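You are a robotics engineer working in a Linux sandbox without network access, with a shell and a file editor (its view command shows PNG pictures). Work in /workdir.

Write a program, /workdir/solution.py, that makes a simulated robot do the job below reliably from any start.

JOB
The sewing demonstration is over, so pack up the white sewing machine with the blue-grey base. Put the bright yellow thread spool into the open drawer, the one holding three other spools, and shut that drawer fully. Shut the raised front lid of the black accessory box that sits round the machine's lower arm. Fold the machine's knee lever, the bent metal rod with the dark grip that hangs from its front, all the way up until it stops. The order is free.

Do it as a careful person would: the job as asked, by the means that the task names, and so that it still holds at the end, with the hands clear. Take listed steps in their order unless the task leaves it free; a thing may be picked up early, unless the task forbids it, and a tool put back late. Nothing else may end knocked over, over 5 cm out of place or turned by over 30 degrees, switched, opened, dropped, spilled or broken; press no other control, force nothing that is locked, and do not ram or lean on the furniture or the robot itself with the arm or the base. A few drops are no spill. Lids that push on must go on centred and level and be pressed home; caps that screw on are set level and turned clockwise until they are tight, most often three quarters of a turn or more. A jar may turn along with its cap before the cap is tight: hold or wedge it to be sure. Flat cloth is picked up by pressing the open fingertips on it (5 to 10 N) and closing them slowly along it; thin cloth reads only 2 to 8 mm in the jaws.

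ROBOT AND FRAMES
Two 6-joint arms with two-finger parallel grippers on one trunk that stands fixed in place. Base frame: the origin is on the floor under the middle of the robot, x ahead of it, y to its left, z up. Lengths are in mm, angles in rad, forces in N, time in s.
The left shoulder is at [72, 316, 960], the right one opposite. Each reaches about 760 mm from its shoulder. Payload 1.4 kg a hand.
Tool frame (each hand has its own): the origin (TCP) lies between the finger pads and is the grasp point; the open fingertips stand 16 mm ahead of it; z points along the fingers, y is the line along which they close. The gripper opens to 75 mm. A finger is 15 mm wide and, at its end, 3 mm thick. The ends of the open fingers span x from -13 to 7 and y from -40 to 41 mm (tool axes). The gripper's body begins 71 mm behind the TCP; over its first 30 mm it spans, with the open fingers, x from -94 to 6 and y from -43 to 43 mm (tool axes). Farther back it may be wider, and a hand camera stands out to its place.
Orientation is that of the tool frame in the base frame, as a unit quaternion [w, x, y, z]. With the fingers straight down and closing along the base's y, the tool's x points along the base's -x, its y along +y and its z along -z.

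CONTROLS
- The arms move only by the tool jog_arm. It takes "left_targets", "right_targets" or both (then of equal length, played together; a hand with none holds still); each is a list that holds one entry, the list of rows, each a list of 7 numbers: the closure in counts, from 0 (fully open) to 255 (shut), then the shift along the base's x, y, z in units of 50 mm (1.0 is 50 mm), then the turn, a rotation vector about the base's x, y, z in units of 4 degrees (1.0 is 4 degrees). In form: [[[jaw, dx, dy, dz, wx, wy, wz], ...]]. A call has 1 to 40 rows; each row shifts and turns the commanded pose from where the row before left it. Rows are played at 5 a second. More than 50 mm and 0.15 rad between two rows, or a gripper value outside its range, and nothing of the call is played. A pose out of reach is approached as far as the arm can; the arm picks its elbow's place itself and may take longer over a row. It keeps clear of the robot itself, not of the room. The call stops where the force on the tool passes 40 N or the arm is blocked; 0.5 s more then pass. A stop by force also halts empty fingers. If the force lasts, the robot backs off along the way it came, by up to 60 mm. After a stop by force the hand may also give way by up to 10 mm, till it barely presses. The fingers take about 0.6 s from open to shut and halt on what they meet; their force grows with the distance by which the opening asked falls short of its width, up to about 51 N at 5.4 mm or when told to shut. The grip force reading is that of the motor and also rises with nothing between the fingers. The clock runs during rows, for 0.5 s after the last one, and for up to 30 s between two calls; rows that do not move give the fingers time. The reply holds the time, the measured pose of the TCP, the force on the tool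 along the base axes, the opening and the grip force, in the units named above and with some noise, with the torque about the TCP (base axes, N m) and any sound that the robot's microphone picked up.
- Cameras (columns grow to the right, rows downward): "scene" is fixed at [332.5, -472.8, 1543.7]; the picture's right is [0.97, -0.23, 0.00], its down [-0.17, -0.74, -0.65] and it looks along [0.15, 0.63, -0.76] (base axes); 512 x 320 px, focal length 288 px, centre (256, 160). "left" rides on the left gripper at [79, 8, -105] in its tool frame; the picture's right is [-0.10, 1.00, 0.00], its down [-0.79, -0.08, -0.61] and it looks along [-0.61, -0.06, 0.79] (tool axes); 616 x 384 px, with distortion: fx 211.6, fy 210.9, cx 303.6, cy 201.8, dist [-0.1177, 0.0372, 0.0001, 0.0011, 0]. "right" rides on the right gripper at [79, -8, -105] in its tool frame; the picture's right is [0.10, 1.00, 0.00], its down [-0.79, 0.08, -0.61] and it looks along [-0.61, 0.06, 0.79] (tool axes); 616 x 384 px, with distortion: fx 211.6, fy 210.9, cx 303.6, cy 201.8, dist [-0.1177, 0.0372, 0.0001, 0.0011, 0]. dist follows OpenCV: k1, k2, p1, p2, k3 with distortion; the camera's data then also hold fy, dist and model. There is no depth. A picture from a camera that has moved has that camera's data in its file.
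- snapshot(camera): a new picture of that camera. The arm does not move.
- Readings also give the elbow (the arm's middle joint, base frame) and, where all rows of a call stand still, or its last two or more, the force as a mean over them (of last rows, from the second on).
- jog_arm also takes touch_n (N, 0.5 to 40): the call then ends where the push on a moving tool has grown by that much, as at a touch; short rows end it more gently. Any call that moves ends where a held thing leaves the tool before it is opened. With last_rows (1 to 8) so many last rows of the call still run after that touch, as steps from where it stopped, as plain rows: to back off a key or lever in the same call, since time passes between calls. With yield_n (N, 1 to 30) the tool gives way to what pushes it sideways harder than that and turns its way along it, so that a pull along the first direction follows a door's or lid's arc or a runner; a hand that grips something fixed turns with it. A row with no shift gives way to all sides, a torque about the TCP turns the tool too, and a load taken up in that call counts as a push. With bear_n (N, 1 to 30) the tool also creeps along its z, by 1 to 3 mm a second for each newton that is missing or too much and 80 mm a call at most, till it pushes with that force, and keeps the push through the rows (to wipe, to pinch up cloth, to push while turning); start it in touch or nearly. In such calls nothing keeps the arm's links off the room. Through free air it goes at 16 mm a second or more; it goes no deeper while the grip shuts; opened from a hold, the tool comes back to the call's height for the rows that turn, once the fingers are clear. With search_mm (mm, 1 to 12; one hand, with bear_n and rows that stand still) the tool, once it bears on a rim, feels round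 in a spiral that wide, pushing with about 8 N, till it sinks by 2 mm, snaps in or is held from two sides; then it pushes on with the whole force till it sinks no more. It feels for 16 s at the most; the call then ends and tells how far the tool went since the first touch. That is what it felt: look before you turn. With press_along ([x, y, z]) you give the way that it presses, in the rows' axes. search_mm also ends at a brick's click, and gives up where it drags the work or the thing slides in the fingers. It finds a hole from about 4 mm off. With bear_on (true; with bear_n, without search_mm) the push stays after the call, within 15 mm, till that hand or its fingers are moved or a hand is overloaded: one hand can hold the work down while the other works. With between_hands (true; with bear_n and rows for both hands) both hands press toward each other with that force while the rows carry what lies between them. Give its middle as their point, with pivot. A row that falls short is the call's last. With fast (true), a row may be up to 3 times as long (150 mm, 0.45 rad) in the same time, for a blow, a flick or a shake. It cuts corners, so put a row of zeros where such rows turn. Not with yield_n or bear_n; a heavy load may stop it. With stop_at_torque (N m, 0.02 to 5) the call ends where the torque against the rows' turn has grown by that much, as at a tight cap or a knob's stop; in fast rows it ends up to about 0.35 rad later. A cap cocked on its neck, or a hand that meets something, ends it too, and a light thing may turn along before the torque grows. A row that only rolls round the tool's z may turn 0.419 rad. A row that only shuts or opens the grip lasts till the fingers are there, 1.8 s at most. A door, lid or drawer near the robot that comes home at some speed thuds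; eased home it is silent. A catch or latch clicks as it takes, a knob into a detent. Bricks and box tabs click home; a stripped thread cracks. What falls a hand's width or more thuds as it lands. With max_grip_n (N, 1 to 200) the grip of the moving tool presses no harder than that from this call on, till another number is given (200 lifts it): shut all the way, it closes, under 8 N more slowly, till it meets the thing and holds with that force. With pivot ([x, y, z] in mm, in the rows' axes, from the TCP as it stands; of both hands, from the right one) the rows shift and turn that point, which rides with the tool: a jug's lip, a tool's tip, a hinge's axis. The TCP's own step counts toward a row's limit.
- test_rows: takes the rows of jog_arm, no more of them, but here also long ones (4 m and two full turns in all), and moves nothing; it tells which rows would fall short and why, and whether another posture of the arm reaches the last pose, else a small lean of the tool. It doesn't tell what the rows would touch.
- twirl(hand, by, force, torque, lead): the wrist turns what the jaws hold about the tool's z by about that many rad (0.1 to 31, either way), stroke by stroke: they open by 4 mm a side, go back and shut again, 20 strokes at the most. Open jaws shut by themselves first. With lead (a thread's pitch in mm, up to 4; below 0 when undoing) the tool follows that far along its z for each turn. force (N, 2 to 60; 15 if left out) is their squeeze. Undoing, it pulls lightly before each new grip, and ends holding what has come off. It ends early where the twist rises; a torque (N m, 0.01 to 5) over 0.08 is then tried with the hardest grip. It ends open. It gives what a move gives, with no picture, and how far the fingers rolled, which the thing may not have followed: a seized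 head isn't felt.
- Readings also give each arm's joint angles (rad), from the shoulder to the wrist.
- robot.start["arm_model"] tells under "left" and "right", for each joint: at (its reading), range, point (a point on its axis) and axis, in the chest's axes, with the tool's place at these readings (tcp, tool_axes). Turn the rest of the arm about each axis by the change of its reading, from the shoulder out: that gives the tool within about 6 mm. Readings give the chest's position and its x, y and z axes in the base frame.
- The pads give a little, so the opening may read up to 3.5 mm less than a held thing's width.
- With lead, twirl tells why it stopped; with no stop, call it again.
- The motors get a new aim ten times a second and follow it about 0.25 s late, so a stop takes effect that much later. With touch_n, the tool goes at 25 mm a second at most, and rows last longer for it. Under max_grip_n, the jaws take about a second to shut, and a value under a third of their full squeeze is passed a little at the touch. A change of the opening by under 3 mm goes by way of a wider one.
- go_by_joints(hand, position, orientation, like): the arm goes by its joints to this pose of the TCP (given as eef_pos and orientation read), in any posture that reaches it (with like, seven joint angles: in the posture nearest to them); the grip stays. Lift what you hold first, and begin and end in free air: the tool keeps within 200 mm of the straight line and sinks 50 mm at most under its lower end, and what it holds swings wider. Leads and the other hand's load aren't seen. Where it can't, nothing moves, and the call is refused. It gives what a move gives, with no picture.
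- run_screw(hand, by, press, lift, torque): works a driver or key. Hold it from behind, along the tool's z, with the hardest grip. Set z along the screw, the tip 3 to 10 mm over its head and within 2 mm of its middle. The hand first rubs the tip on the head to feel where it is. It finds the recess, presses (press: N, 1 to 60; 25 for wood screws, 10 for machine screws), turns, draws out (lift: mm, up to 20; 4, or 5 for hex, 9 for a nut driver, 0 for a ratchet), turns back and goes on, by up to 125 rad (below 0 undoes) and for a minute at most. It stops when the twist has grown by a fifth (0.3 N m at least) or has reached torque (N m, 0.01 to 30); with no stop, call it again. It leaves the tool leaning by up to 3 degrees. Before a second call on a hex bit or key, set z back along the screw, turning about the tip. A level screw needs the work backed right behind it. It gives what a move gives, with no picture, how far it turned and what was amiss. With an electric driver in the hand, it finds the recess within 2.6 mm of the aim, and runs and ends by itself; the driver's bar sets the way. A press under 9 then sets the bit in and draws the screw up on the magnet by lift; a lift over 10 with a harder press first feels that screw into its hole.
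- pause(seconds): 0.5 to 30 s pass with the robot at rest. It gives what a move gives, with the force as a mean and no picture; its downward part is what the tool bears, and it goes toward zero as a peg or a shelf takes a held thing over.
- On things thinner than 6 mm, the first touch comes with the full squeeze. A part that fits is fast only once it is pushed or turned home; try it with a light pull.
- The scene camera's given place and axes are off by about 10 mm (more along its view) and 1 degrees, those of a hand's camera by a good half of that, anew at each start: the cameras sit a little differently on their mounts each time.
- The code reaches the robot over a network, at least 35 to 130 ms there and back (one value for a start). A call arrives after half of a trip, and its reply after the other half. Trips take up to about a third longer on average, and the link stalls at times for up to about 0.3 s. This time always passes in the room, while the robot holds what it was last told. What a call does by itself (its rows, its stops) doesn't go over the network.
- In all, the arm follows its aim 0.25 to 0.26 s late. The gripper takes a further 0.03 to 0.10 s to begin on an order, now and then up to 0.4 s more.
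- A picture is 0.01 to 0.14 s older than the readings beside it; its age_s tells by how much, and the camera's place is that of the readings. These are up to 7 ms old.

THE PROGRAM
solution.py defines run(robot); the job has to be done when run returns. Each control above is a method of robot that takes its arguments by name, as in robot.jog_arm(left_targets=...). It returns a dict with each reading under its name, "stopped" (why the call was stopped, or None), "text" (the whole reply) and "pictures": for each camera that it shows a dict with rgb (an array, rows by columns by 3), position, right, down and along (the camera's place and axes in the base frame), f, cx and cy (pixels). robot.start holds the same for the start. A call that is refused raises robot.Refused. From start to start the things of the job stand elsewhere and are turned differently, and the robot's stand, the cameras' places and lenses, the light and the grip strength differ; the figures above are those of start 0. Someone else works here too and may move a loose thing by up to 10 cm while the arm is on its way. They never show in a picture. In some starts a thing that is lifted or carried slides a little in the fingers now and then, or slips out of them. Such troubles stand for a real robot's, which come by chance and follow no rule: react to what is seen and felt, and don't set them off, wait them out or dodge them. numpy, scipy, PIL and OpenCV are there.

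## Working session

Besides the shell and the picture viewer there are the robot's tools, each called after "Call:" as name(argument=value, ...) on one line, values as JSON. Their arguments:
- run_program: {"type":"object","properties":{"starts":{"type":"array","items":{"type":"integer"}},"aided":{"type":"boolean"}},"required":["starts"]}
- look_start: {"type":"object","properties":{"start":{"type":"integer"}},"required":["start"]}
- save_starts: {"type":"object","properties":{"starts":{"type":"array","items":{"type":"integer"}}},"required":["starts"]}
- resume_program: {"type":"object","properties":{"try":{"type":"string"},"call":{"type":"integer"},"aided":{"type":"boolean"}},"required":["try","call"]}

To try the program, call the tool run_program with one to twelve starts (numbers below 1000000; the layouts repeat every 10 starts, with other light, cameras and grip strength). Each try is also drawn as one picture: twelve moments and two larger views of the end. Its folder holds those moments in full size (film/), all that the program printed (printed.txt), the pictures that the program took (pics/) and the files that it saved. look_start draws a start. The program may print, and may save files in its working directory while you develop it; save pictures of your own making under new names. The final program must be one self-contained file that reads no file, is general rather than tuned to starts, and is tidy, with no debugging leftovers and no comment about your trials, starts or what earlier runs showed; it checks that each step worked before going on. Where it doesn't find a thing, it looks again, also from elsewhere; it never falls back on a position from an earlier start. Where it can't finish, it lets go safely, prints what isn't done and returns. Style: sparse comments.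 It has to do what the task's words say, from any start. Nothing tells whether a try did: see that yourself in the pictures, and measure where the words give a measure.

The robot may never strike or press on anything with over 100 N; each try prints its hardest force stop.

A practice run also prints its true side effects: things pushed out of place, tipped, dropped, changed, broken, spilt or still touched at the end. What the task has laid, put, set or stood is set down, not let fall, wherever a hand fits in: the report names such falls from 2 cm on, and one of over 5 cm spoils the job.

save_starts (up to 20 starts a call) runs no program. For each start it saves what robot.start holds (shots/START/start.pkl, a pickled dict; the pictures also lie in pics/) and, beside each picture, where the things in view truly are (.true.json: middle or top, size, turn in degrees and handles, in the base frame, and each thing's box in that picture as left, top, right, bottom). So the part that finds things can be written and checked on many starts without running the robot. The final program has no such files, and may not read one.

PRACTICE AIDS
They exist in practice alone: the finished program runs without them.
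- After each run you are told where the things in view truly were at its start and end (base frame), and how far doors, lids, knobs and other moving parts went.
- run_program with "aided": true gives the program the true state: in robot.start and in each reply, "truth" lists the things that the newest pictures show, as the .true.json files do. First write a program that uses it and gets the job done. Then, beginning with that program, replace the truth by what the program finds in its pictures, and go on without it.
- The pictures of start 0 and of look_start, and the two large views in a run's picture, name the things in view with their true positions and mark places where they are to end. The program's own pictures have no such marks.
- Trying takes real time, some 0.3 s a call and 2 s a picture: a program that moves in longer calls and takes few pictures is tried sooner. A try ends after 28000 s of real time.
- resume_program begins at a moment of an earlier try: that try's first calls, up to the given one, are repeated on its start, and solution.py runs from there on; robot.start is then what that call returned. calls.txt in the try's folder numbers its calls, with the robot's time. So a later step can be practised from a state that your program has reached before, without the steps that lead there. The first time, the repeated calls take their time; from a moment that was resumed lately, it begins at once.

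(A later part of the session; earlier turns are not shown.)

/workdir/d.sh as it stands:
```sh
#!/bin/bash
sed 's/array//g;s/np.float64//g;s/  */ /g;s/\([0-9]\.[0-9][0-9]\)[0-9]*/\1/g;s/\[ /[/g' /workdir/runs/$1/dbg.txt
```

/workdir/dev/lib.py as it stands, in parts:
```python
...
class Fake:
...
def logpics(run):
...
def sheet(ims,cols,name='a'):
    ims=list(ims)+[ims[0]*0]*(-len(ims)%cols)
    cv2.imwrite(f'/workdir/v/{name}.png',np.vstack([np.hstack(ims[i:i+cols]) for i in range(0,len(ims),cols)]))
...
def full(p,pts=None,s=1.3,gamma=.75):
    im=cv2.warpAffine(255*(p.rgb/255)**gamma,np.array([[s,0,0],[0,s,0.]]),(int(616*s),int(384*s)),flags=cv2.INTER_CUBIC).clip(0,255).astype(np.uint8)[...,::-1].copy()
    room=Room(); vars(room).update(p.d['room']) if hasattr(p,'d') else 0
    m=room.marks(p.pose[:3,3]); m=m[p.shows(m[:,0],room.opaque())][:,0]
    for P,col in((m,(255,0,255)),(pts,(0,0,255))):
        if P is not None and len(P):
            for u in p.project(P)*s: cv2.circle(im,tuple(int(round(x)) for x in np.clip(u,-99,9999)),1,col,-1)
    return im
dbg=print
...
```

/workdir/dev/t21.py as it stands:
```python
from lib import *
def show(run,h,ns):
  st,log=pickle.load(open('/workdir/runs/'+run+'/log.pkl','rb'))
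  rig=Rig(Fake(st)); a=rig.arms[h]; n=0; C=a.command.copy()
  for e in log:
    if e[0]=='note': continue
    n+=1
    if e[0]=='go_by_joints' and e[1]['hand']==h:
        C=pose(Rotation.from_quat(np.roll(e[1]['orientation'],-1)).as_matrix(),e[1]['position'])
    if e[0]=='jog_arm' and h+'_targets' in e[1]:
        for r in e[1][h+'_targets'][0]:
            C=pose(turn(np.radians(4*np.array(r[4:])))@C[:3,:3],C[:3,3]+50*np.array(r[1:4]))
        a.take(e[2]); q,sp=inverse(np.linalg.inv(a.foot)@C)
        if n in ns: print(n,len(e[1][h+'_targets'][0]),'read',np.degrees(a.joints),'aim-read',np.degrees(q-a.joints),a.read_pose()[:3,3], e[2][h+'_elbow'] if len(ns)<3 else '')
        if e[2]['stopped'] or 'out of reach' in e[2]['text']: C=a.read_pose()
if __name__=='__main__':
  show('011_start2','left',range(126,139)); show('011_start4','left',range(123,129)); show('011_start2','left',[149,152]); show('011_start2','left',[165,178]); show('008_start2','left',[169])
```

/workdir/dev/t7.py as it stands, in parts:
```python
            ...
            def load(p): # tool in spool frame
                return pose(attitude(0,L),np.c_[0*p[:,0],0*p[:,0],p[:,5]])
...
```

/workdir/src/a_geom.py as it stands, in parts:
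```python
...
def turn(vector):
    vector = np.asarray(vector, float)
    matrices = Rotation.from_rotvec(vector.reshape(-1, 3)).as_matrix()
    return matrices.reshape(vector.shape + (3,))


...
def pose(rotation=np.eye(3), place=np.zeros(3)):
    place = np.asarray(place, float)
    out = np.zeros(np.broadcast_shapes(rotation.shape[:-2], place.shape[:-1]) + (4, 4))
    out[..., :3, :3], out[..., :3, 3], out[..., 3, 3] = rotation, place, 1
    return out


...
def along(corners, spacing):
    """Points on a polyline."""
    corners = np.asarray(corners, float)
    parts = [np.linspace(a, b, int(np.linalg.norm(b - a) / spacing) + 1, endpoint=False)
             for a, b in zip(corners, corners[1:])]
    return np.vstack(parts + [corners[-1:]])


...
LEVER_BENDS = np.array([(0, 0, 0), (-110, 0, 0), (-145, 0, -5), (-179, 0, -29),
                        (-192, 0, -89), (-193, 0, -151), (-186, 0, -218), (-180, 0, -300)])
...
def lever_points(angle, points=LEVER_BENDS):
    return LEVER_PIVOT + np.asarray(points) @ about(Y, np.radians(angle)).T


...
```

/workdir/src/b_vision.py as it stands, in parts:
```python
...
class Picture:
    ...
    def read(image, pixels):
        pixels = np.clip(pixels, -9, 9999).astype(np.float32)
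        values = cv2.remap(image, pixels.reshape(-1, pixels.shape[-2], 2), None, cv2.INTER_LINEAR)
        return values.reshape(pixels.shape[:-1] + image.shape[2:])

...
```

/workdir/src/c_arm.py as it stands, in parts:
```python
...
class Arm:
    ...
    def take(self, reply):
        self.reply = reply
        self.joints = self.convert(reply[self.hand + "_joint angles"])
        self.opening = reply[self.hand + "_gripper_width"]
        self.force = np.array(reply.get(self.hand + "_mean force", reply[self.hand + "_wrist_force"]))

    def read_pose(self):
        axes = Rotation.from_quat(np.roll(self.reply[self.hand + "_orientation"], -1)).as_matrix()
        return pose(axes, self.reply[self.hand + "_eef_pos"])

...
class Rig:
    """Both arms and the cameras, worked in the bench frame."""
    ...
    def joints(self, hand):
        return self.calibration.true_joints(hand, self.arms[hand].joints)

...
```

```bash
cd /workdir/dev && cat lib.py | head -70; cat > t24.py <<'E'
from t21 import *
np.set_printoptions(precision=1, suppress=True, linewidth=200)
show('012_start3','left',range(139,180))
st,log=pickle.load(open('/workdir/runs/012_start3/log.pkl','rb'))
L=[e for e in log if e[0]!='note']
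for n in range(139,157): print(n+1, L[n][2].get('left_wrist_force'), L[n][2].get('left_mean force'), L[n][2]['left_gripper_width'])
E
python3 t24.py
```

```text
import glob,pickle,time,sys
sys.path.insert(0,'/workdir/dev')
import sfm
exec(''.join(open(f).read() for f in sorted(glob.glob('/workdir/src/?_*.py'))))
np.set_printoptions(precision=1,suppress=True,linewidth=170)
class Fake:
    def __init__(s,st): s.start=st
def truebench(i):
    o,B=sfm.frame(sfm.shot_truth(i%10)); return pose(B,o)

def logpics(run):
    st,log=pickle.load(open(run+'/log.pkl','rb')); out=[]
    for e in log:
        if e[0]=='note' and e[1]=='pic':
            d=e[2]; p=Picture(d['name'],dict(st['pictures'][d['name']],rgb=d['rgb']),d['joints'],d['opening']); p.pose=d['pose']; p.d=d; p.share=d['share']
            if d['mount'] is not None:
                for part in finger_points(p.opening) + [body_points()]: p.cover(part,d['mount'])
            out.append(p)
    return out
def crop(p,pts,half=60,s=5,centre=None,col=(255,0,255)):
    uv=p.project(pts); c=np.int32(uv.mean(0) if centre is None else centre)-half
    im=cv2.warpAffine(p.rgb,np.array([[s,0,-s*c[0]],[0,s,-s*c[1]]],float),(2*half*s,2*half*s),flags=cv2.INTER_CUBIC).clip(0,255).astype(np.uint8)[...,::-1].copy()
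    for u in (uv-c)*s: cv2.circle(im,tuple(int(round(x)) for x in np.clip(u,-99,9999)),1,col,-1)
    return im
def sheet(ims,cols,name='a'):
    ims=list(ims)+[ims[0]*0]*(-len(ims)%cols)
    cv2.imwrite(f'/workdir/v/{name}.png',np.vstack([np.hstack(ims[i:i+cols]) for i in range(0,len(ims),cols)]))
def truespool(i):
    t=[t for t in sfm.shot_truth(i) if t['name']=='thread spool'][0]
    return carry(np.linalg.inv(truebench(i)),np.array([t.get('centre',t.get('middle'))]))[0]
def truerig(i):
    st=pickle.load(open(f'/workdir/shots/{i}/start.pkl','rb')); rig=Rig(Fake(st))
    mounts={h:a.mount for h,a in rig.arms.items()}; mounts['scene']=given_pose(st['pictures']['scene'])
    rig.calibration=Calibration(truebench(i),{h:a.foot for h,a in rig.arms.items()},mounts)
    for h,a in rig.arms.items(): a.joints=np.array([np.sign(a.foot[1,3])*.5,-0.35,1.75,1.3,np.pi/2,0])
    return rig
def full(p,pts=None,s=1.3,gamma=.75):
    im=cv2.warpAffine(255*(p.rgb/255)**gamma,np.array([[s,0,0],[0,s,0.]]),(int(616*s),int(384*s)),flags=cv2.INTER_CUBIC).clip(0,255).astype(np.uint8)[...,::-1].copy()
    room=Room(); vars(room).update(p.d['room']) if hasattr(p,'d') else 0
    m=room.marks(p.pose[:3,3]); m=m[p.shows(m[:,0],room.opaque())][:,0]
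    for P,col in((m,(255,0,255)),(pts,(0,0,255))):
        if P is not None and len(P):
            for u in p.project(P)*s: cv2.circle(im,tuple(int(round(x)) for x in np.clip(u,-99,9999)),1,col,-1)
    return im
dbg=print
def refit(run):
    """Replay the calibration on a run's pictures with the present code."""
    st,log=pickle.load(open(run+'/log.pkl','rb')); rig=Rig(Fake(st)); rig.find_bench(Picture('scene',st['pictures']['scene'])); P=logpics(run); done=set()
    for k,p in enumerate(P):
        if k<3: continue
        if p.name!='scene' and p.name not in done: done.add(p.name); rig.calibration.fit_fingers(P[k:k+4],rig.rng)
        room=Room(); vars(room).update(p.d['room']); p.room=room; p.d['before']=rig.calibration.camera(p)
        p.share=rig.calibration.fit_bench(p,room,rig.rng)
        if p.name!='scene': p.tool=p.pose@np.linalg.inv(rig.calibration.mount(p.name))
    return P
139 6 read [-28.2  89.2  53.  -52.4 107.1 -10.1] aim-read [ 0.1  0.3  1.  -0.8  0.8  0.6] [661.4 -86.2 764.7] 
140 15 read [-28.6  78.   62.1 -48.9 106.2 -27.1] aim-read [ 0.1 -1.8  1.4 -0.6  0.2 -3.4] [650.7 -96.7 821.1] 
141 16 read [-26.8  69.4  63.9 -42.1 108.6 -47. ] aim-read [ 0.2 -1.5  0.2 -0.7 -0.6 -3.5] [653.5 -93.9 893.4] 
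142 16 read [-23.4  66.4  57.  -32.2 112.1 -66.9] aim-read [ 0.4 -1.8  0.5 -0.4 -1.2 -3.5] [673.9 -74.5 959.6] 
143 16 read [-18.7  70.4  38.7 -16.8 116.1 -86.7] aim-read [ 0.5 -0.5  1.3 -1.7 -1.  -3.4] [ 709.4  -38.6 1014.6] 
144 9 read [-18.4  71.5  35.9 -14.9 116.6 -87.7] aim-read [ 0.5 -1.   2.3 -2.5 -1.1 -2.3] [ 712.2  -36.  1017. ] 
145 10 read [-18.3  71.8  35.3 -14.5 116.7 -87.8] aim-read [ 0.6 -0.6  1.1 -1.7 -0.9 -2.3] [ 713.   -35.5 1017.7] 
146 10 read [-18.   72.7  32.9 -12.8 117.1 -88.3] aim-read [ 0.6 -0.7  1.4 -2.2 -1.1 -1.8] [ 714.7  -33.8 1019.3] 
147 11 read [-17.8  73.8  30.4 -11.  117.6 -88.7] aim-read [ 0.7 -0.9  1.6 -2.6 -1.3 -1.3] [ 716.3  -32.4 1020.5] 
148 13 read [-17.6  75.2  27.   -8.7 118.  -89. ] aim-read [ 0.8 -1.2  2.4 -3.3 -1.4 -1.1] [ 718.1  -31.  1021.7] 
149 15 read [-17.3  78.6  20.   -5.1 119.7 -89. ] aim-read [ 0.8 -3.3  6.1 -5.  -2.8 -1.1] [ 718.   -30.7 1021.9] 
150 19 read [-17.2  79.1  18.8  -3.9 119.9 -88.8] aim-read [ 1.  -1.9  2.9 -3.8 -2.7 -1.2] [ 717.6  -30.4 1021.5] 
151 8 read [-17.1  80.4  16.5  -3.6 120.7 -89. ] aim-read [ 1.1 -3.   4.5 -3.4 -3.3 -1. ] [ 717.3  -30.  1021.8] 
152 6 read [-17.   79.6  17.3  -2.2 120.7 -88.6] aim-read [ 1.4 -2.4  3.7 -4.6 -3.  -1.4] [ 716.2  -29.4 1021.2] 
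153 6 read [-16.   80.1  17.1  -3.9 117.9 -89.7] aim-read [ 0.3 -2.9  3.9 -2.9 -0.2 -0.3] [ 730.5  -13.  1023.4] 
154 23 read [-15.9  80.   17.1  -3.9 117.9 -89.7] aim-read [ -0.3 -26.7  54.5 -30.6  -1.3   0.1] [ 730.5  -13.  1023.4] 
155 14 read [-22.2  61.5  53.2 -22.5 111.2 -90. ] aim-read [-0.2  0.1  0.2  0.1  0.2 -0.2] [ 681.3  -63.1 1030. ] 
158 12 read [-19.5  45.5  84.5 -37.  113.7 -90.1] aim-read [ 0.3 -0.8  0.1 -0.5  0.7  0.1] [ 630.4  -15.5 1022. ] 
160 26 read [ 28.6 -20.4 100.5  75.8  90.9   2.1] aim-read [0.6 0.  0.1 0.2 0.  0.8] [ 251.1  402.7 1071.5] 
162 22 read [-41.7  35.5  61.3  20.6  55.9 -14.8] aim-read [-0.3  0.5 -0.1 -0.4 -0.4 -0.2] [ 562.1  -35.3 1067.6] 
165 14 read [-35.3  39.1  82.8 -13.6  97.7 -71.4] aim-read [ 0.3  0.7  0.5 -0.8  0.4 -0.3] [ 548.4 -123.2  999.4] 
166 11 read [-36.   52.8  62.1  -6.8  97.2 -71.5] aim-read [-0.2  0.7 -0.6  0.4 -0.5 -0.2] [ 586.4 -159.3  985.8] 
167 2 read [-36.2  52.9  62.1  -7.   96.7 -71.5] aim-read [-0.   0.9 -0.7 -0.3  0.1 -0.3] [ 586.1 -160.   984.9] 
168 2 read [-35.8  53.2  62.   -7.   97.6 -71.6] aim-read [ 0.3  0.8 -0.7 -0.3  0.2 -0.2] [ 587.2 -158.5  982.7] 
169 6 read [-35.8  53.4  61.4  -7.4  97.8 -72.8] aim-read [ 0.3  0.6 -0.1  0.1  0.   1. ] [ 589.1 -160.2  987. ] 
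170 4 read [-36.   53.4  61.9  -7.9  97.6 -73. ] aim-read [ 0.  -0.3  0.1  1.  -0.5  1.4] [ 587.5 -161.4  985.5] 
171 3 read [-36.   53.4  61.9  -7.8  97.6 -73. ] aim-read [ 0.  -0.3  0.1  0.9 -0.5  1.4] [ 587.2 -161.6  985.1] 
172 3 read [-36.   53.4  61.9  -7.6  97.5 -73. ] aim-read [ 0.  -0.3  0.1  0.7 -0.4  1.4] [ 587.1 -161.4  984.3] 
173 3 read [-36.   53.4  61.8  -7.5  97.5 -73. ] aim-read [ 0.  -0.3  0.2  0.6 -0.4  1.4] [ 587.1 -161.4  984. ] 
174 6 read [-36.   53.4  61.8  -7.3  97.6 -73. ] aim-read [ 0.2 -0.4 -0.4  1.1 -0.3  1.5] [ 587.1 -161.   983.8] 
175 6 read [-35.9  53.4  61.1  -5.9  97.7 -73. ] aim-read [ 0.3 -0.6 -0.3  0.4 -0.3  1.5] [ 586.6 -160.4  983.9] 
176 6 read [-35.9  53.4  60.6  -4.9  97.7 -72.9] aim-read [ 0.5 -0.7 -0.4  0.2 -0.1  1.5] [ 586.3 -160.1  983.9] 
177 6 read [-35.9  53.4  60.4  -4.4  97.9 -72.9] aim-read [ 0.7 -0.8 -0.9  0.5 -0.1  1.5] [ 586.3 -159.7  984.1] 
178 6 read [-35.5  53.4  60.4  -4.5  97.9 -71.9] aim-read [ 0.3 -0.8 -0.9  0.6 -0.1  0.5] [ 588.9 -156.5  983.4] 
179 11 read [-35.4  39.8  82.7 -13.7  97.7 -71.4] aim-read [ 0.2 -1.   0.6 -0.7 -0.1  0.3] [ 548.3 -125.   993. ] 
140 [0.7, -0.9, -1.8] None 7.5
141 [-1.7, -0.1, -3.3] None 7.5
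142 [-6.1, 1.8, -2.4] None 7.4
143 [-4.7, 1.1, -0.1] None 7.4
144 [-11.2, 2.9, -0.6] [-12.23, 3.84, -0.78] 7.4
145 [-9.6, 2.6, -0.3] [-9.8, 2.65, -0.96] 7.4
146 [-5.6, 1.8, -1.3] [-6.43, 1.21, -0.36] 7.4
147 [-7.3, 2.1, 0.1] [-9.48, 1.99, -0.61] 7.3
148 [-9.1, 1.8, -0.8] [-10.13, 2.37, -0.61] 7.3
149 [0.2, -0.7, -1.0] [0.45, -1.18, -0.56] 7.3
150 [-6.2, 1.2, -1.0] [-5.67, 0.94, -0.4] 7.3
151 [2.5, -1.7, -2.1] [1.7, -1.91, -1.95] 7.3
152 [-7.1, -0.2, -0.7] [-5.94, -0.34, -0.35] 7.3
153 [3.4, -1.3, -2.3] [2.04, -0.81, -2.07] 55.8
154 [3.7, -1.8, -0.9] None 55.8
155 [14.5, -5.0, -1.0] None 55.8
156 [7.3, -2.7, -0.2] None 55.8
157 [0.5, 0.1, -0.1] None 55.8
```

```bash
cd /workdir/dev && cat t23.py; cat > t25.py <<'E'
from lib import *
np.set_printoptions(precision=1, suppress=True, linewidth=200)
def leads(run):
  st,log=pickle.load(open('/workdir/runs/'+run+'/log.pkl','rb'))
  txt=open('/workdir/runs/'+run+'/dbg.txt').read().split('STEP folding')[-1]
  n0=[int(l.split()[0]) for l in txt.splitlines() if ' rod ' in l]
  if not n0: return
  n0=n0[0]
  L=[e for e in log if e[0]!='note']; h=[k for k in L[n0-1][1] if k.endswith('targets')][0][:-8]
  rig=Rig(Fake(st)); a=rig.arms[h]; C=a.command.copy(); out=[]
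  for n,e in enumerate(L,1):
    if e[0]=='go_by_joints' and e[1]['hand']==h:
        C=pose(Rotation.from_quat(np.roll(e[1]['orientation'],-1)).as_matrix(),e[1]['position'])
    if e[0]=='jog_arm' and h+'_targets' in e[1]:
        for r in e[1][h+'_targets'][0]:
            C=pose(turn(np.radians(4*np.array(r[4:])))@C[:3,:3],C[:3,3]+50*np.array(r[1:4]))
        b=a.read_pose(); a.take(e[2])
        if n>=n0:
            out.append('%.0f/%.0f/%.0f'%(np.linalg.norm((C-a.read_pose())[:3,3]),np.linalg.norm((b-a.read_pose())[:3,3]),np.linalg.norm(a.force)))
            if a.opening>40: break
        if e[2]['stopped'] or 'out of reach' in e[2]['text']: C=a.read_pose()
  print(run,h,'elbow %.0f'%np.degrees(a.joints[2]),' '.join(out[1:]))
import os
for r in sorted(os.listdir('/workdir/runs'))[-12:]:
    try: leads(r)
    except Exception as e: print(r,e)
E
python3 t25.py
```

```text
from lib import *
class Stop(Exception): pass
def eng(s,h): raise Stop
Rig.engage=eng; Rig.park_both=lambda s:0
for i in (5,2,0,4):
    rig=truerig(i)
    for f,d in ((shut_drawer,-110),(shut_drawer,-95),(shut_drawer,140)):
        rig.room.drawer=d
        try: f(rig)
        except (Stop,Failed): pass
    rig.room.spool=pose(place=truespool(i)); rig.room.drawer=-105
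    for h in HANDS: plan_grasp(rig,h)
007_start5 right elbow 61 8/106/7 11/108/8 19/108/4 9/120/9 10/2/10 10/3/10 10/2/10 11/2/9 11/3/10 13/1/11 15/0/14 18/0/15 20/0/14 7/14/4
008_start2 right elbow 67 7/111/5 9/110/8 11/105/8 14/102/9 13/4/8 16/1/10 18/1/12 21/1/13 24/1/13 14/10/4
008_start4 right elbow 53 5/112/6 6/109/7 15/104/6 12/107/7 13/4/9 14/3/8 14/4/11 15/3/7 19/1/10 23/1/10 26/1/12 30/1/12 8/23/2
008_start5 right elbow 54 7/105/8 10/108/7 18/108/5 8/117/2 10/2/12 10/3/9 11/3/10 12/3/11 15/1/12 18/0/14 22/0/15 26/0/18 29/0/18 9/22/3
011_start4 right elbow 42 6/100/8 12/98/7 24/99/4 12/111/9 13/3/9 13/3/10 14/3/9 14/4/11 17/1/11 21/0/12 24/0/14 28/0/15 31/0/14 7/25/3
011_start5 right elbow 59 11/107/6 14/108/6 21/113/5 11/122/9 10/4/11 11/3/8 12/0/12 15/0/14 17/1/11 20/0/15 7/16/4
012_start2 right elbow 64 5/111/6 6/112/4 13/109/6 9/110/7 10/3/9 13/1/9 17/1/10 21/1/11 24/1/12 27/1/14 13/15/4
012_start3 left elbow 17 16/58/2 23/72/4 22/72/7 10/75/5 9/5/13 12/1/10 13/3/7 15/2/10 16/3/10 20/0/1 24/1/6 27/1/3 30/1/6 15/22/3
012_start5 right elbow 56 7/110/9 9/107/7 18/109/5 11/116/9 11/4/11 11/3/10 12/2/9 15/1/13 18/0/14 21/1/13 25/1/14 8/20/5
```

```bash
cd /workdir/dev && cat show.py; for r in 2 3 5; do ../d.sh 012_start$r | sed -n '/STEP folding/,$p' | grep -v press | cut -c1-150; done; cat > t26.py <<'E'
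from lib import *
ims=[]
for r,ks in (('012_start2',[-3,-2,-1]),('012_start3',[-1]),('012_start5',[-1]),('011_start4',[-1])):
    P=logpics('/workdir/runs/'+r)
    for k in ks:
        p=P[k]; print(r,k,p.pose[:3,3],p.share)
        ims.append(full(p,lever_points(80,along(LEVER_BENDS,40)),s=1))
sheet(ims,2)
E
python3 t26.py
```

```text
exec(open('/workdir/dev/lib.py').read())
ims=[]
for a in sys.argv[2:]:
    if not a.lstrip('-').isdigit(): P=logpics('/workdir/runs/'+a); continue
    p=P[int(a)]; print(a,p.name,p.pose[:3,3],round(p.share,2))
    pts=[along(lever_points(p.d['room']['lever']),15)]
    if p.d['room']['spool'] is not None: pts.append(carry(p.d['room']['spool'],SPOOL))
    im=full(p,np.vstack(pts),float(sys.argv[1]))[::-1,::-1].copy() if p.name!='scene' else full(p,np.vstack(pts),float(sys.argv[1]))
    cv2.putText(im,a,(5,20),0,.7,(0,0,255),2); ims.append(im)
sheet(ims,min(len(ims),int(1700/616/float(sys.argv[1]))))
146 STEP folding the knee lever
147 hand right {'left': (([0.5, -65. , -27. , 83.9, 30. ]), (-3.90)), 'right': (([1. , -14.2, -0. , 70.9, 30. ]), (14.39))}
159 look right 0.88 moved [-2.4 0.4 2.5] [-9.5 0.1 0.2]
159 look right 0.87 moved [-0.1 0.3 -0.1] [0.1 -0.8 0.4]
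159 look right 0.94 moved [-0.1 0.5 -0. ] [0.3 0.5 0.5]
159 look right 0.91 moved [-0.2 -0.1 0.1] [0.1 1.1 -0.2]
162 look right 0.92 moved [-0.5 -0.2 -0. ] [-0.2 0.9 1.8]
162 lever angle 0.75 0.23 0.12
169 rod 19.1
184 look right 0.0 moved [0. 0. 0.] [0. 0. 0.]
184 lever angle 74.0 0.22 0.20
187 look right 0.0 moved [0. -0. -0.] [0. 0. 0.]
187 lever angle 81.0 0.19 0.16
187 STEP drawing the hands clear
188 cpu 24.18
131 STEP folding the knee lever
132 hand left {'left': (([0.3, -89.6, 0.1, 90.4, 2.4]), (14.28)), 'right': (([0.7, -66.7, -10.5, 71.5, 30. ]), (13.24))}
135 look left 0.98 moved [-0.1 0.3 0.4] [0.9 -0.4 0.7]
135 lever angle 0.0 0.36 0.11
139 rod 7.4
154 !! 337.8 None {'left hand out of reach, approached as far as the arm can': 'row 1 (row 1: the arm is stretched; short by 9.0 mm and 0.01 rad)'}
154 FAILED the left arm was stopped on its way
157 FAILED no free way for the left arm
161 hand left {'left': (([1. , -72. , 0. , 88.2, 0. ]), (14.99)), 'right': (([1. , -25.7, 0. , 129. , -0. ]), (14.99))}
164 look left 0.0 moved [-0. 0. 0.] [0. 0. -0.]
164 lever angle 80.0 0.30 0.13
169 rod 21.7
182 look left 0.0 moved [0. -0. 0.] [0. 0. -0.]
182 lever angle 78.25 0.35 0.14
182 STEP drawing the hands clear
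183 cpu 35.30
188 STEP folding the knee lever
189 hand right {'left': (([0.5, -53.5, -36.8, 91.6, 30. ]), (-657.90)), 'right': (([1. , -55.1, -0.1, 83.6, 9. ]), (14.80))}
192 look right 0.96 moved [-0.1 0.3 0.2] [1. 0.1 0.9]
192 lever angle 0.25 0.30 0.12
197 rod 20.1
213 look right 0.0 moved [0. -0. -0.] [0. 0. -0.]
213 lever angle 79.75 0.37 0.12
213 STEP drawing the hands clear
214 cpu 37.06
012_start2 -3 [-271.2  -25.3 1001. ] 0.9248826291079812
012_start2 -2 [-257.1  -32.6 1036.3] 0
012_start2 -1 [-222.9  -22.9  971.4] 0
012_start3 -1 [-234.     5.1 1028.8] 0
012_start5 -1 [-221.4   -5.3 1027.7] 0
011_start4 -1 [-211.3  -12.7 1021.1] 0
```

View /workdir/v/a.png

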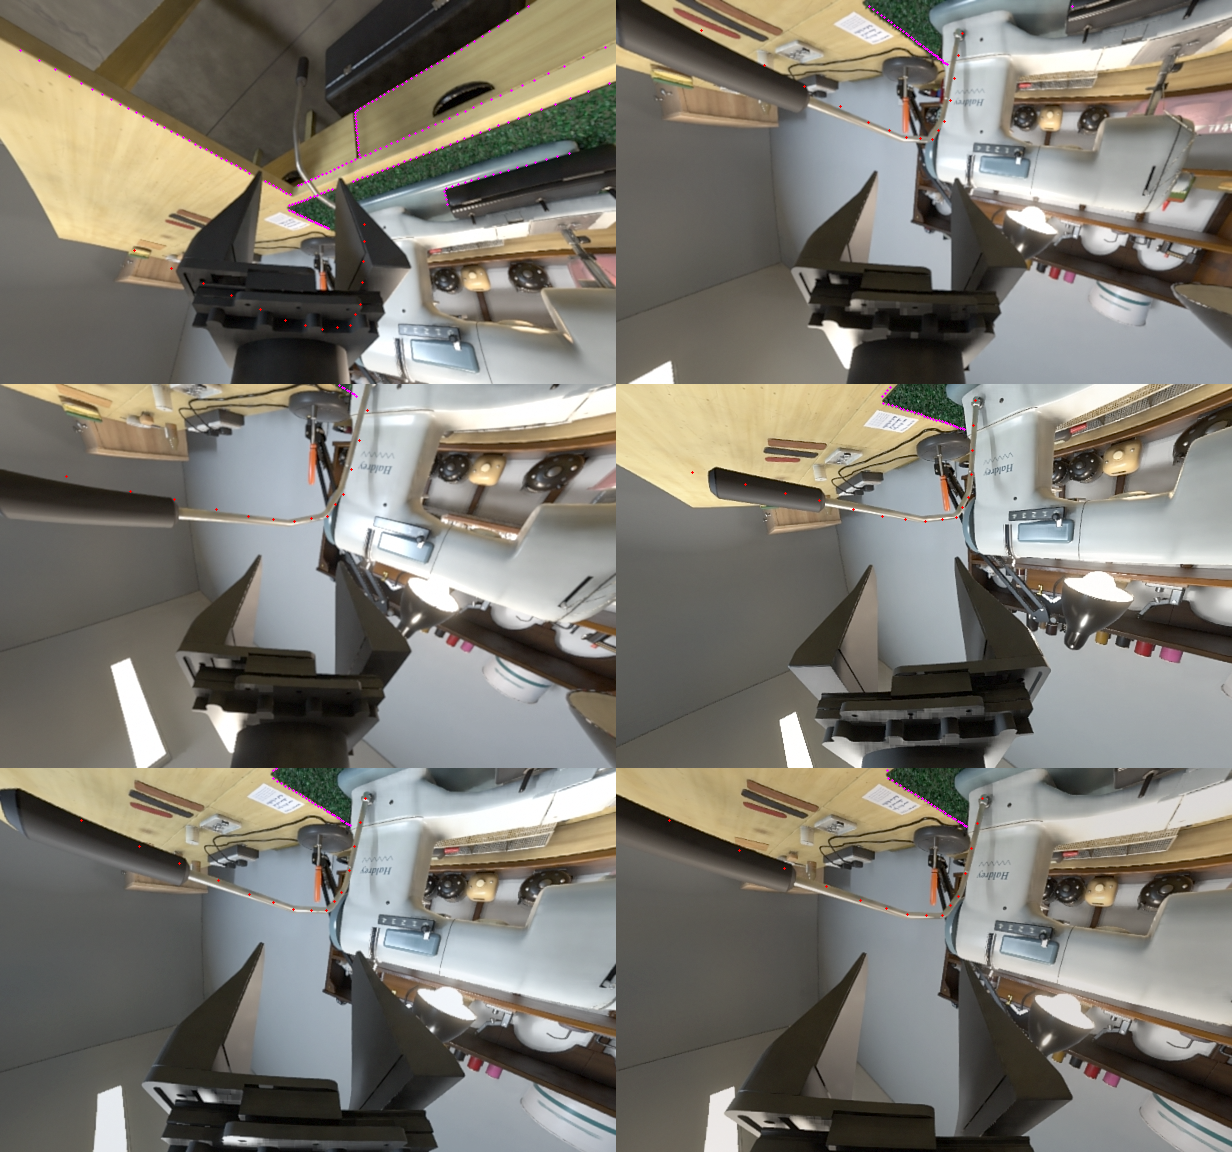

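```bash
cd /workdir/dev && ../d.sh 012_start5 | sed -n '/STEP putting/,/STEP setting/p' | cut -c1-170; cat > t27.py <<'E'
from lib import *
P=logpics('/workdir/runs/'+sys.argv[1])
ims=[]
for k,p in enumerate(P):
    if p.name!='scene' and 18<p.opening<40:
        print(k,p.opening,p.pose[:3,3],p.share)
        ims.append(cv2.resize(p.rgb[110:290,210:400].astype(np.uint8)[::-1,::-1,::-1],None,fx=2.6,fy=2.6,interpolation=cv2.INTER_CUBIC))
sheet(ims,min(4,len(ims)))
E
python3 t27.py 012_start5
```

```text
40 STEP putting the spool into the drawer
41 setting left [-66. 110. -32.6 65.1 -10.4 -0.3] -10.00 tilt 17.43
41 setting right [-63.9 38.6 48. 56.3 -5.7 -0.1] 11.80 tilt 7.73
44 look right 0.94 moved [0. 0.1 0. ] [0.5 -0. -1.1]
44 found [33.4 231.3 833.5] [0. 0. 1.] 1.19
44 grasp left [-23.3 70.7 0. ] 8.04
44 grasp right [25. 77.6 0. ] 3.87
44 grasp right [23.8 77.9 0. ] 3.90
47 look right 0.68 moved [0.4 0. -0. ] [-0.3 -0.6 -1.3]
47 sight [32.5 230.5 832.5] [0. 0. 1.] -4.26
54 look right 0.0 moved [-0. 0. 0.] [0. 0. 0.]
54 sight [33.2 228.6 833.5] [0. 0. 1.] -4.22
61 look right 0.0 moved [-0. 0. 0.] [0. 0. -0.]
61 sight [32.6 226.7 832.7] [0. 0. 1.] -3.87
70 look right 0.0 moved [-0. -0. -0.] [0. 0. 0.]
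70 hold [1.7 -0. 1.5] 31.8 0.94 1.96 
70 setting right [-62.4 46.1 52.4 55.1 -4.3 -0.2] 1.72 tilt 21.81
73 look right 0.66 moved [-0.2 0.1 0. ] [0.4 -1.4 2.2]
73 hold [18.6 0.7 8.1] 31.8 14.91 12.76 SLID
73 setting right [-62.6 55.2 60.6 33.9 -23.1 -0.1] -9.52 tilt 64.22
73 setting right [21. -74.7 -3. 95. 0.2 -0.1] 13.96 tilt 0.24
76 look right 0.0 moved [0. 0. -0.] [-0. 0. 0.]
76 hold [4.9 -4.7 0.6] 31.8 24.15 5.03 SLID
76 setting right [-60.5 50.8 51.4 31.5 -25. -0.1] -8.99 tilt 71.68
76 setting right [21. -76.9 -22.7 95. 0.4 -0.3] 13.22 tilt 5.17
79 look right 0.0 moved [-0. -0. 0.] [0. 0. -0.]
79 hold [1.5 5.7 1.6] 31.8 12.76 10.06 SLID
83 lower [5.7 -72.5 851.3] [-0.5 0.3 -1. ] [-0.8 -0.5 1.6] 31.8
85 lower [10.9 -72.5 843.3] [-0.4 0.7 0.8] [-4.4 -1. 1.5] 31.8
90 lower [10.9 -72.5 830.3] [0.6 -0.6 1.8] [-5.4 -0.6 4.6] 31.8
93 left at [23.5 -78.8 829.5]
93 FAILED no free way for the right arm
97 setting left [-66. 110. -54. 70.4 7.8 -0. ] -9.91 tilt 21.47
97 setting right [-60.9 30. 39.8 56.5 -4.5 -0.2] 11.38 tilt 7.45
97 grasp left [-42. 90.7 6. ] -407.19
97 grasp right [3.7 51.8 0. ] 11.11
97 grasp right [3.6 51.8 0. ] 11.11
100 look right 0.77 moved [-0.5 -0.1 0.3] [-0. 1.7 1.3]
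100 sight [27.6 -75. 830.9] [0.1 0. 1. ] -0.69
104 look right 0.84 moved [-0. 0. -0.] [-0.2 0.2 0. ]
104 sight [27.7 -75.3 833.1] [0.1 0. 1. ] -4.01
111 look right 0.81 moved [0.1 -0. 0. ] [-0.1 -0.3 -0.2]
111 sight [28.5 -76.4 832.4] [0.1 0. 1. ] -4.52
117 look right 0.86 moved [0.1 -0. 0. ] [-0. -0.6 -0.1]
117 hold [-4.2 -3.1 -1.7] 31.5 7.32 6.99 SLID
117 setting right [-56.4 25.5 33.7 55.4 -6.7 -0. ] 9.56 tilt 6.54
120 look right 0.72 moved [0.2 0.1 -0.1] [1. -0.2 0.1]
120 hold [-0.5 -0.1 -0.5] 31.5 3.83 0.72 
123 lower [-58. 25.1 863.8] [-0.3 -0.8 -1. ] [1.3 0.2 -2.4] 31.5
124 lower [-58. 25.1 831.3] [-0.2 1.2 0.4] [0.4 -0.7 1.4] 31.5
128 lower [-58. 25.1 798.8] [-0.2 -0.3 -1.3] [-0.8 -0.2 -1.1] 31.5
130 lower [-57.9 25.1 766.3] [0.4 0.8 -0.5] [0.6 -0.1 1. ] 31.5
132 lower [-57.9 25.1 733.8] [-0.3 0.5 -1.2] [-0.7 -0.6 1.5] 31.5
136 lower [-57.9 25.1 701.3] [0.5 -0.5 -0.6] [-0.3 -0.4 -1.3] 31.5
141 lower [-57.9 25.1 680.8] [-0.9 -1.6 -1.2] [0.3 0.6 -0.7] 31.5
143 lower [-57.9 25.1 667.8] [0.7 -0.1 -0.1] [-5.9 0.6 3.8] 31.5
146 left at [-55.7 25.4 659.7]
149 look right 0.86 moved [-0. -0.2 -0.2] [-2.5 1. -1.3]
149 sight [-51.9 22.8 660.1] [-0.1 -0. 1. ] 1.59
149 STEP setting the spool down
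13 31.8 [-68.2 172.2 791.2] 0
14 31.8 [-164.   -56.2  847.9] 0.6568047337278107
15 31.8 [-78.4 -77.  775.9] 0
16 31.8 [-79.7 -47.9 773.8] 0
20 31.5 [-90.4 -94.1 860.3] 0.8604651162790697
21 31.5 [-147.5  -53.5  853.7] 0.7204968944099379
```

View /workdir/v/a.png

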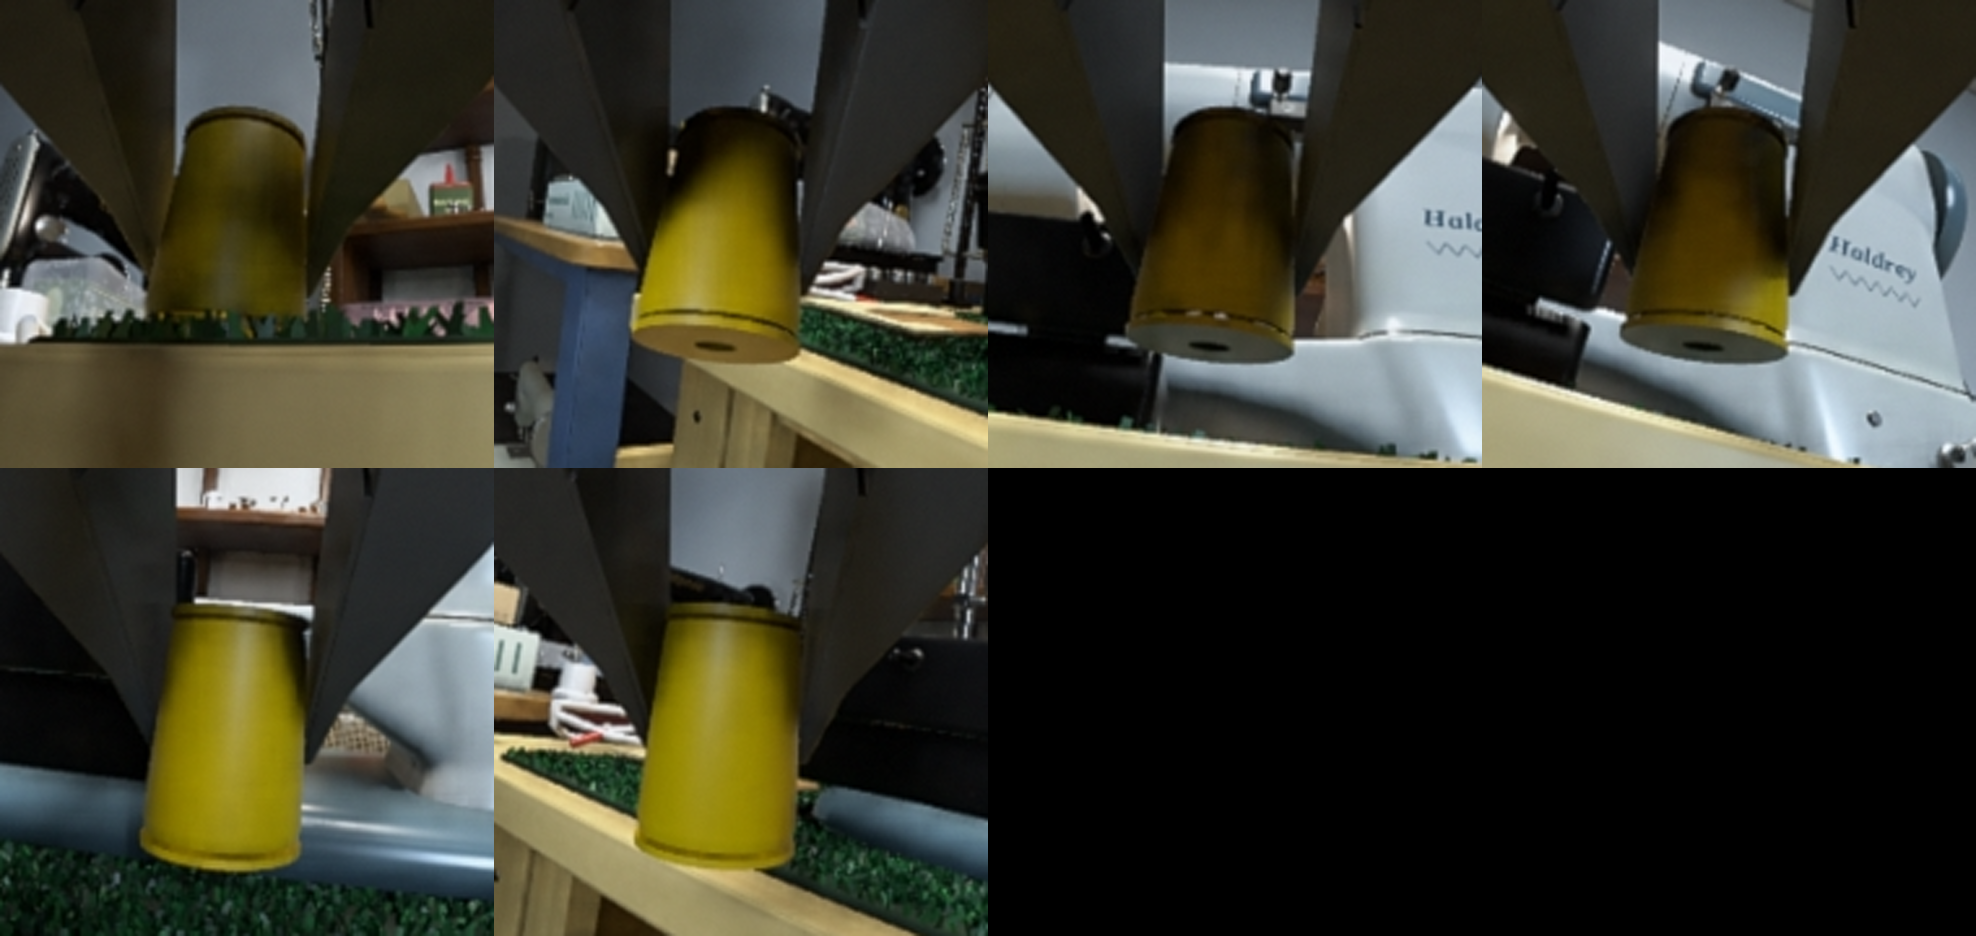

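```bash
cd /workdir/dev && cat t22.py; cat > t28.py <<'E'
from lib import *
P=logpics('/workdir/runs/012_start5')
for k in (14,15,16):
    p=P[k]; im=cv2.GaussianBlur(p.rgb,(0,0),0.7)
    for v in (245,235,220,200,180,170,157):
        print(k,v,' '.join('%d,%d,%d'%tuple(im[v,u]) for u in range(275,355,9)))
E
python3 t28.py
```

```text
from lib import *
rng=np.random.default_rng(0)
for run in sys.argv[1:]:
    true=truespool(int(run.split('start')[1])); print(run,true)
    for k,p in enumerate(logpics('/workdir/runs/'+run)):
        room=Room(); vars(room).update(p.d['room'])
        if k<3 or p.opening<70 or k>45: continue
        if room.spool is not None and np.linalg.norm(room.spool[:3,3]-true)>30: break
        o=[]
        for prior in (None,pose(place=true+[2,-2,0])):
            room.spool=prior; t=time.process_time(); s=resting_spool(p,room,rng)
            o+=[None if s is None else (s[:3,3]-true).round(),'' if s is None or s[2,2]>.9 else 'TILT',p.misfit and round(min(p.misfit,999))]
        print(k,p.name[0],p.pose[:3,3].round(),*o,round(time.process_time()-t,1))
14 245 22,20,15 10,10,9 38,34,25 10,6,0 13,7,0 7,6,4 56,63,68 23,21,16 24,22,17
14 235 28,25,20 14,10,4 30,25,0 37,30,0 26,17,0 8,5,0 10,9,6 12,9,2 25,22,12
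14 220 37,35,31 15,13,8 56,45,0 92,77,0 92,78,1 54,45,0 5,2,0 10,6,1 26,23,11
14 200 38,37,35 24,18,3 95,78,0 133,113,0 148,130,19 157,140,42 142,126,7 40,34,2 31,28,22
14 180 113,108,101 80,66,22 127,105,4 146,125,1 155,137,18 172,156,65 169,151,30 156,139,1 49,60,74
14 170 37,55,34 88,74,20 121,100,1 146,125,6 129,112,15 117,105,40 96,84,12 135,120,5 88,92,85
14 157 42,68,45 90,75,24 105,82,31 110,88,37 72,57,18 55,40,7 110,86,38 109,89,45 36,42,50
15 245 36,36,30 79,81,82 37,37,37 23,17,4 24,15,0 18,18,16 124,138,147 30,31,33 32,33,32
15 235 31,27,16 12,10,4 14,11,2 33,26,7 38,26,1 25,18,1 59,59,56 25,26,27 29,30,29
15 220 26,22,10 20,17,5 21,15,1 44,32,6 47,32,0 41,27,0 18,12,1 19,20,20 28,27,25
15 200 25,23,16 14,10,1 43,32,0 67,47,1 62,43,0 66,45,0 52,36,0 18,15,9 17,17,9
15 180 82,58,38 55,49,27 57,43,3 73,53,0 74,53,0 76,55,0 70,51,0 54,42,6 3,3,3
15 170 48,39,32 95,85,39 58,45,5 69,51,3 66,50,19 83,68,35 33,22,0 47,36,3 4,3,2
15 157 200,211,216 96,92,56 63,63,51 61,63,51 33,34,28 22,25,16 67,68,58 49,52,41 109,118,123
16 245 31,33,31 110,133,149 31,32,30 28,19,3 29,20,3 18,18,13 94,102,102 38,40,41 41,42,42
16 235 31,28,17 17,14,6 24,22,13 35,25,6 40,27,2 27,19,2 58,53,42 34,35,36 39,39,38
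16 220 31,27,12 35,34,21 26,21,6 43,29,2 53,37,1 46,32,0 11,7,1 23,24,23 36,36,33
16 200 33,31,19 13,9,0 38,25,0 66,47,0 70,48,0 66,46,0 43,31,1 16,13,5 17,17,12
16 180 169,184,190 125,114,19 109,95,21 93,75,24 80,60,0 74,54,0 63,46,1 48,38,5 54,44,38
16 170 173,190,198 142,130,24 138,124,21 113,98,31 72,57,7 60,46,1 49,36,1 44,34,6 80,78,77
16 157 145,156,160 120,113,56 64,65,50 59,62,51 30,32,23 20,23,14 61,64,54 63,66,59 156,171,182
```

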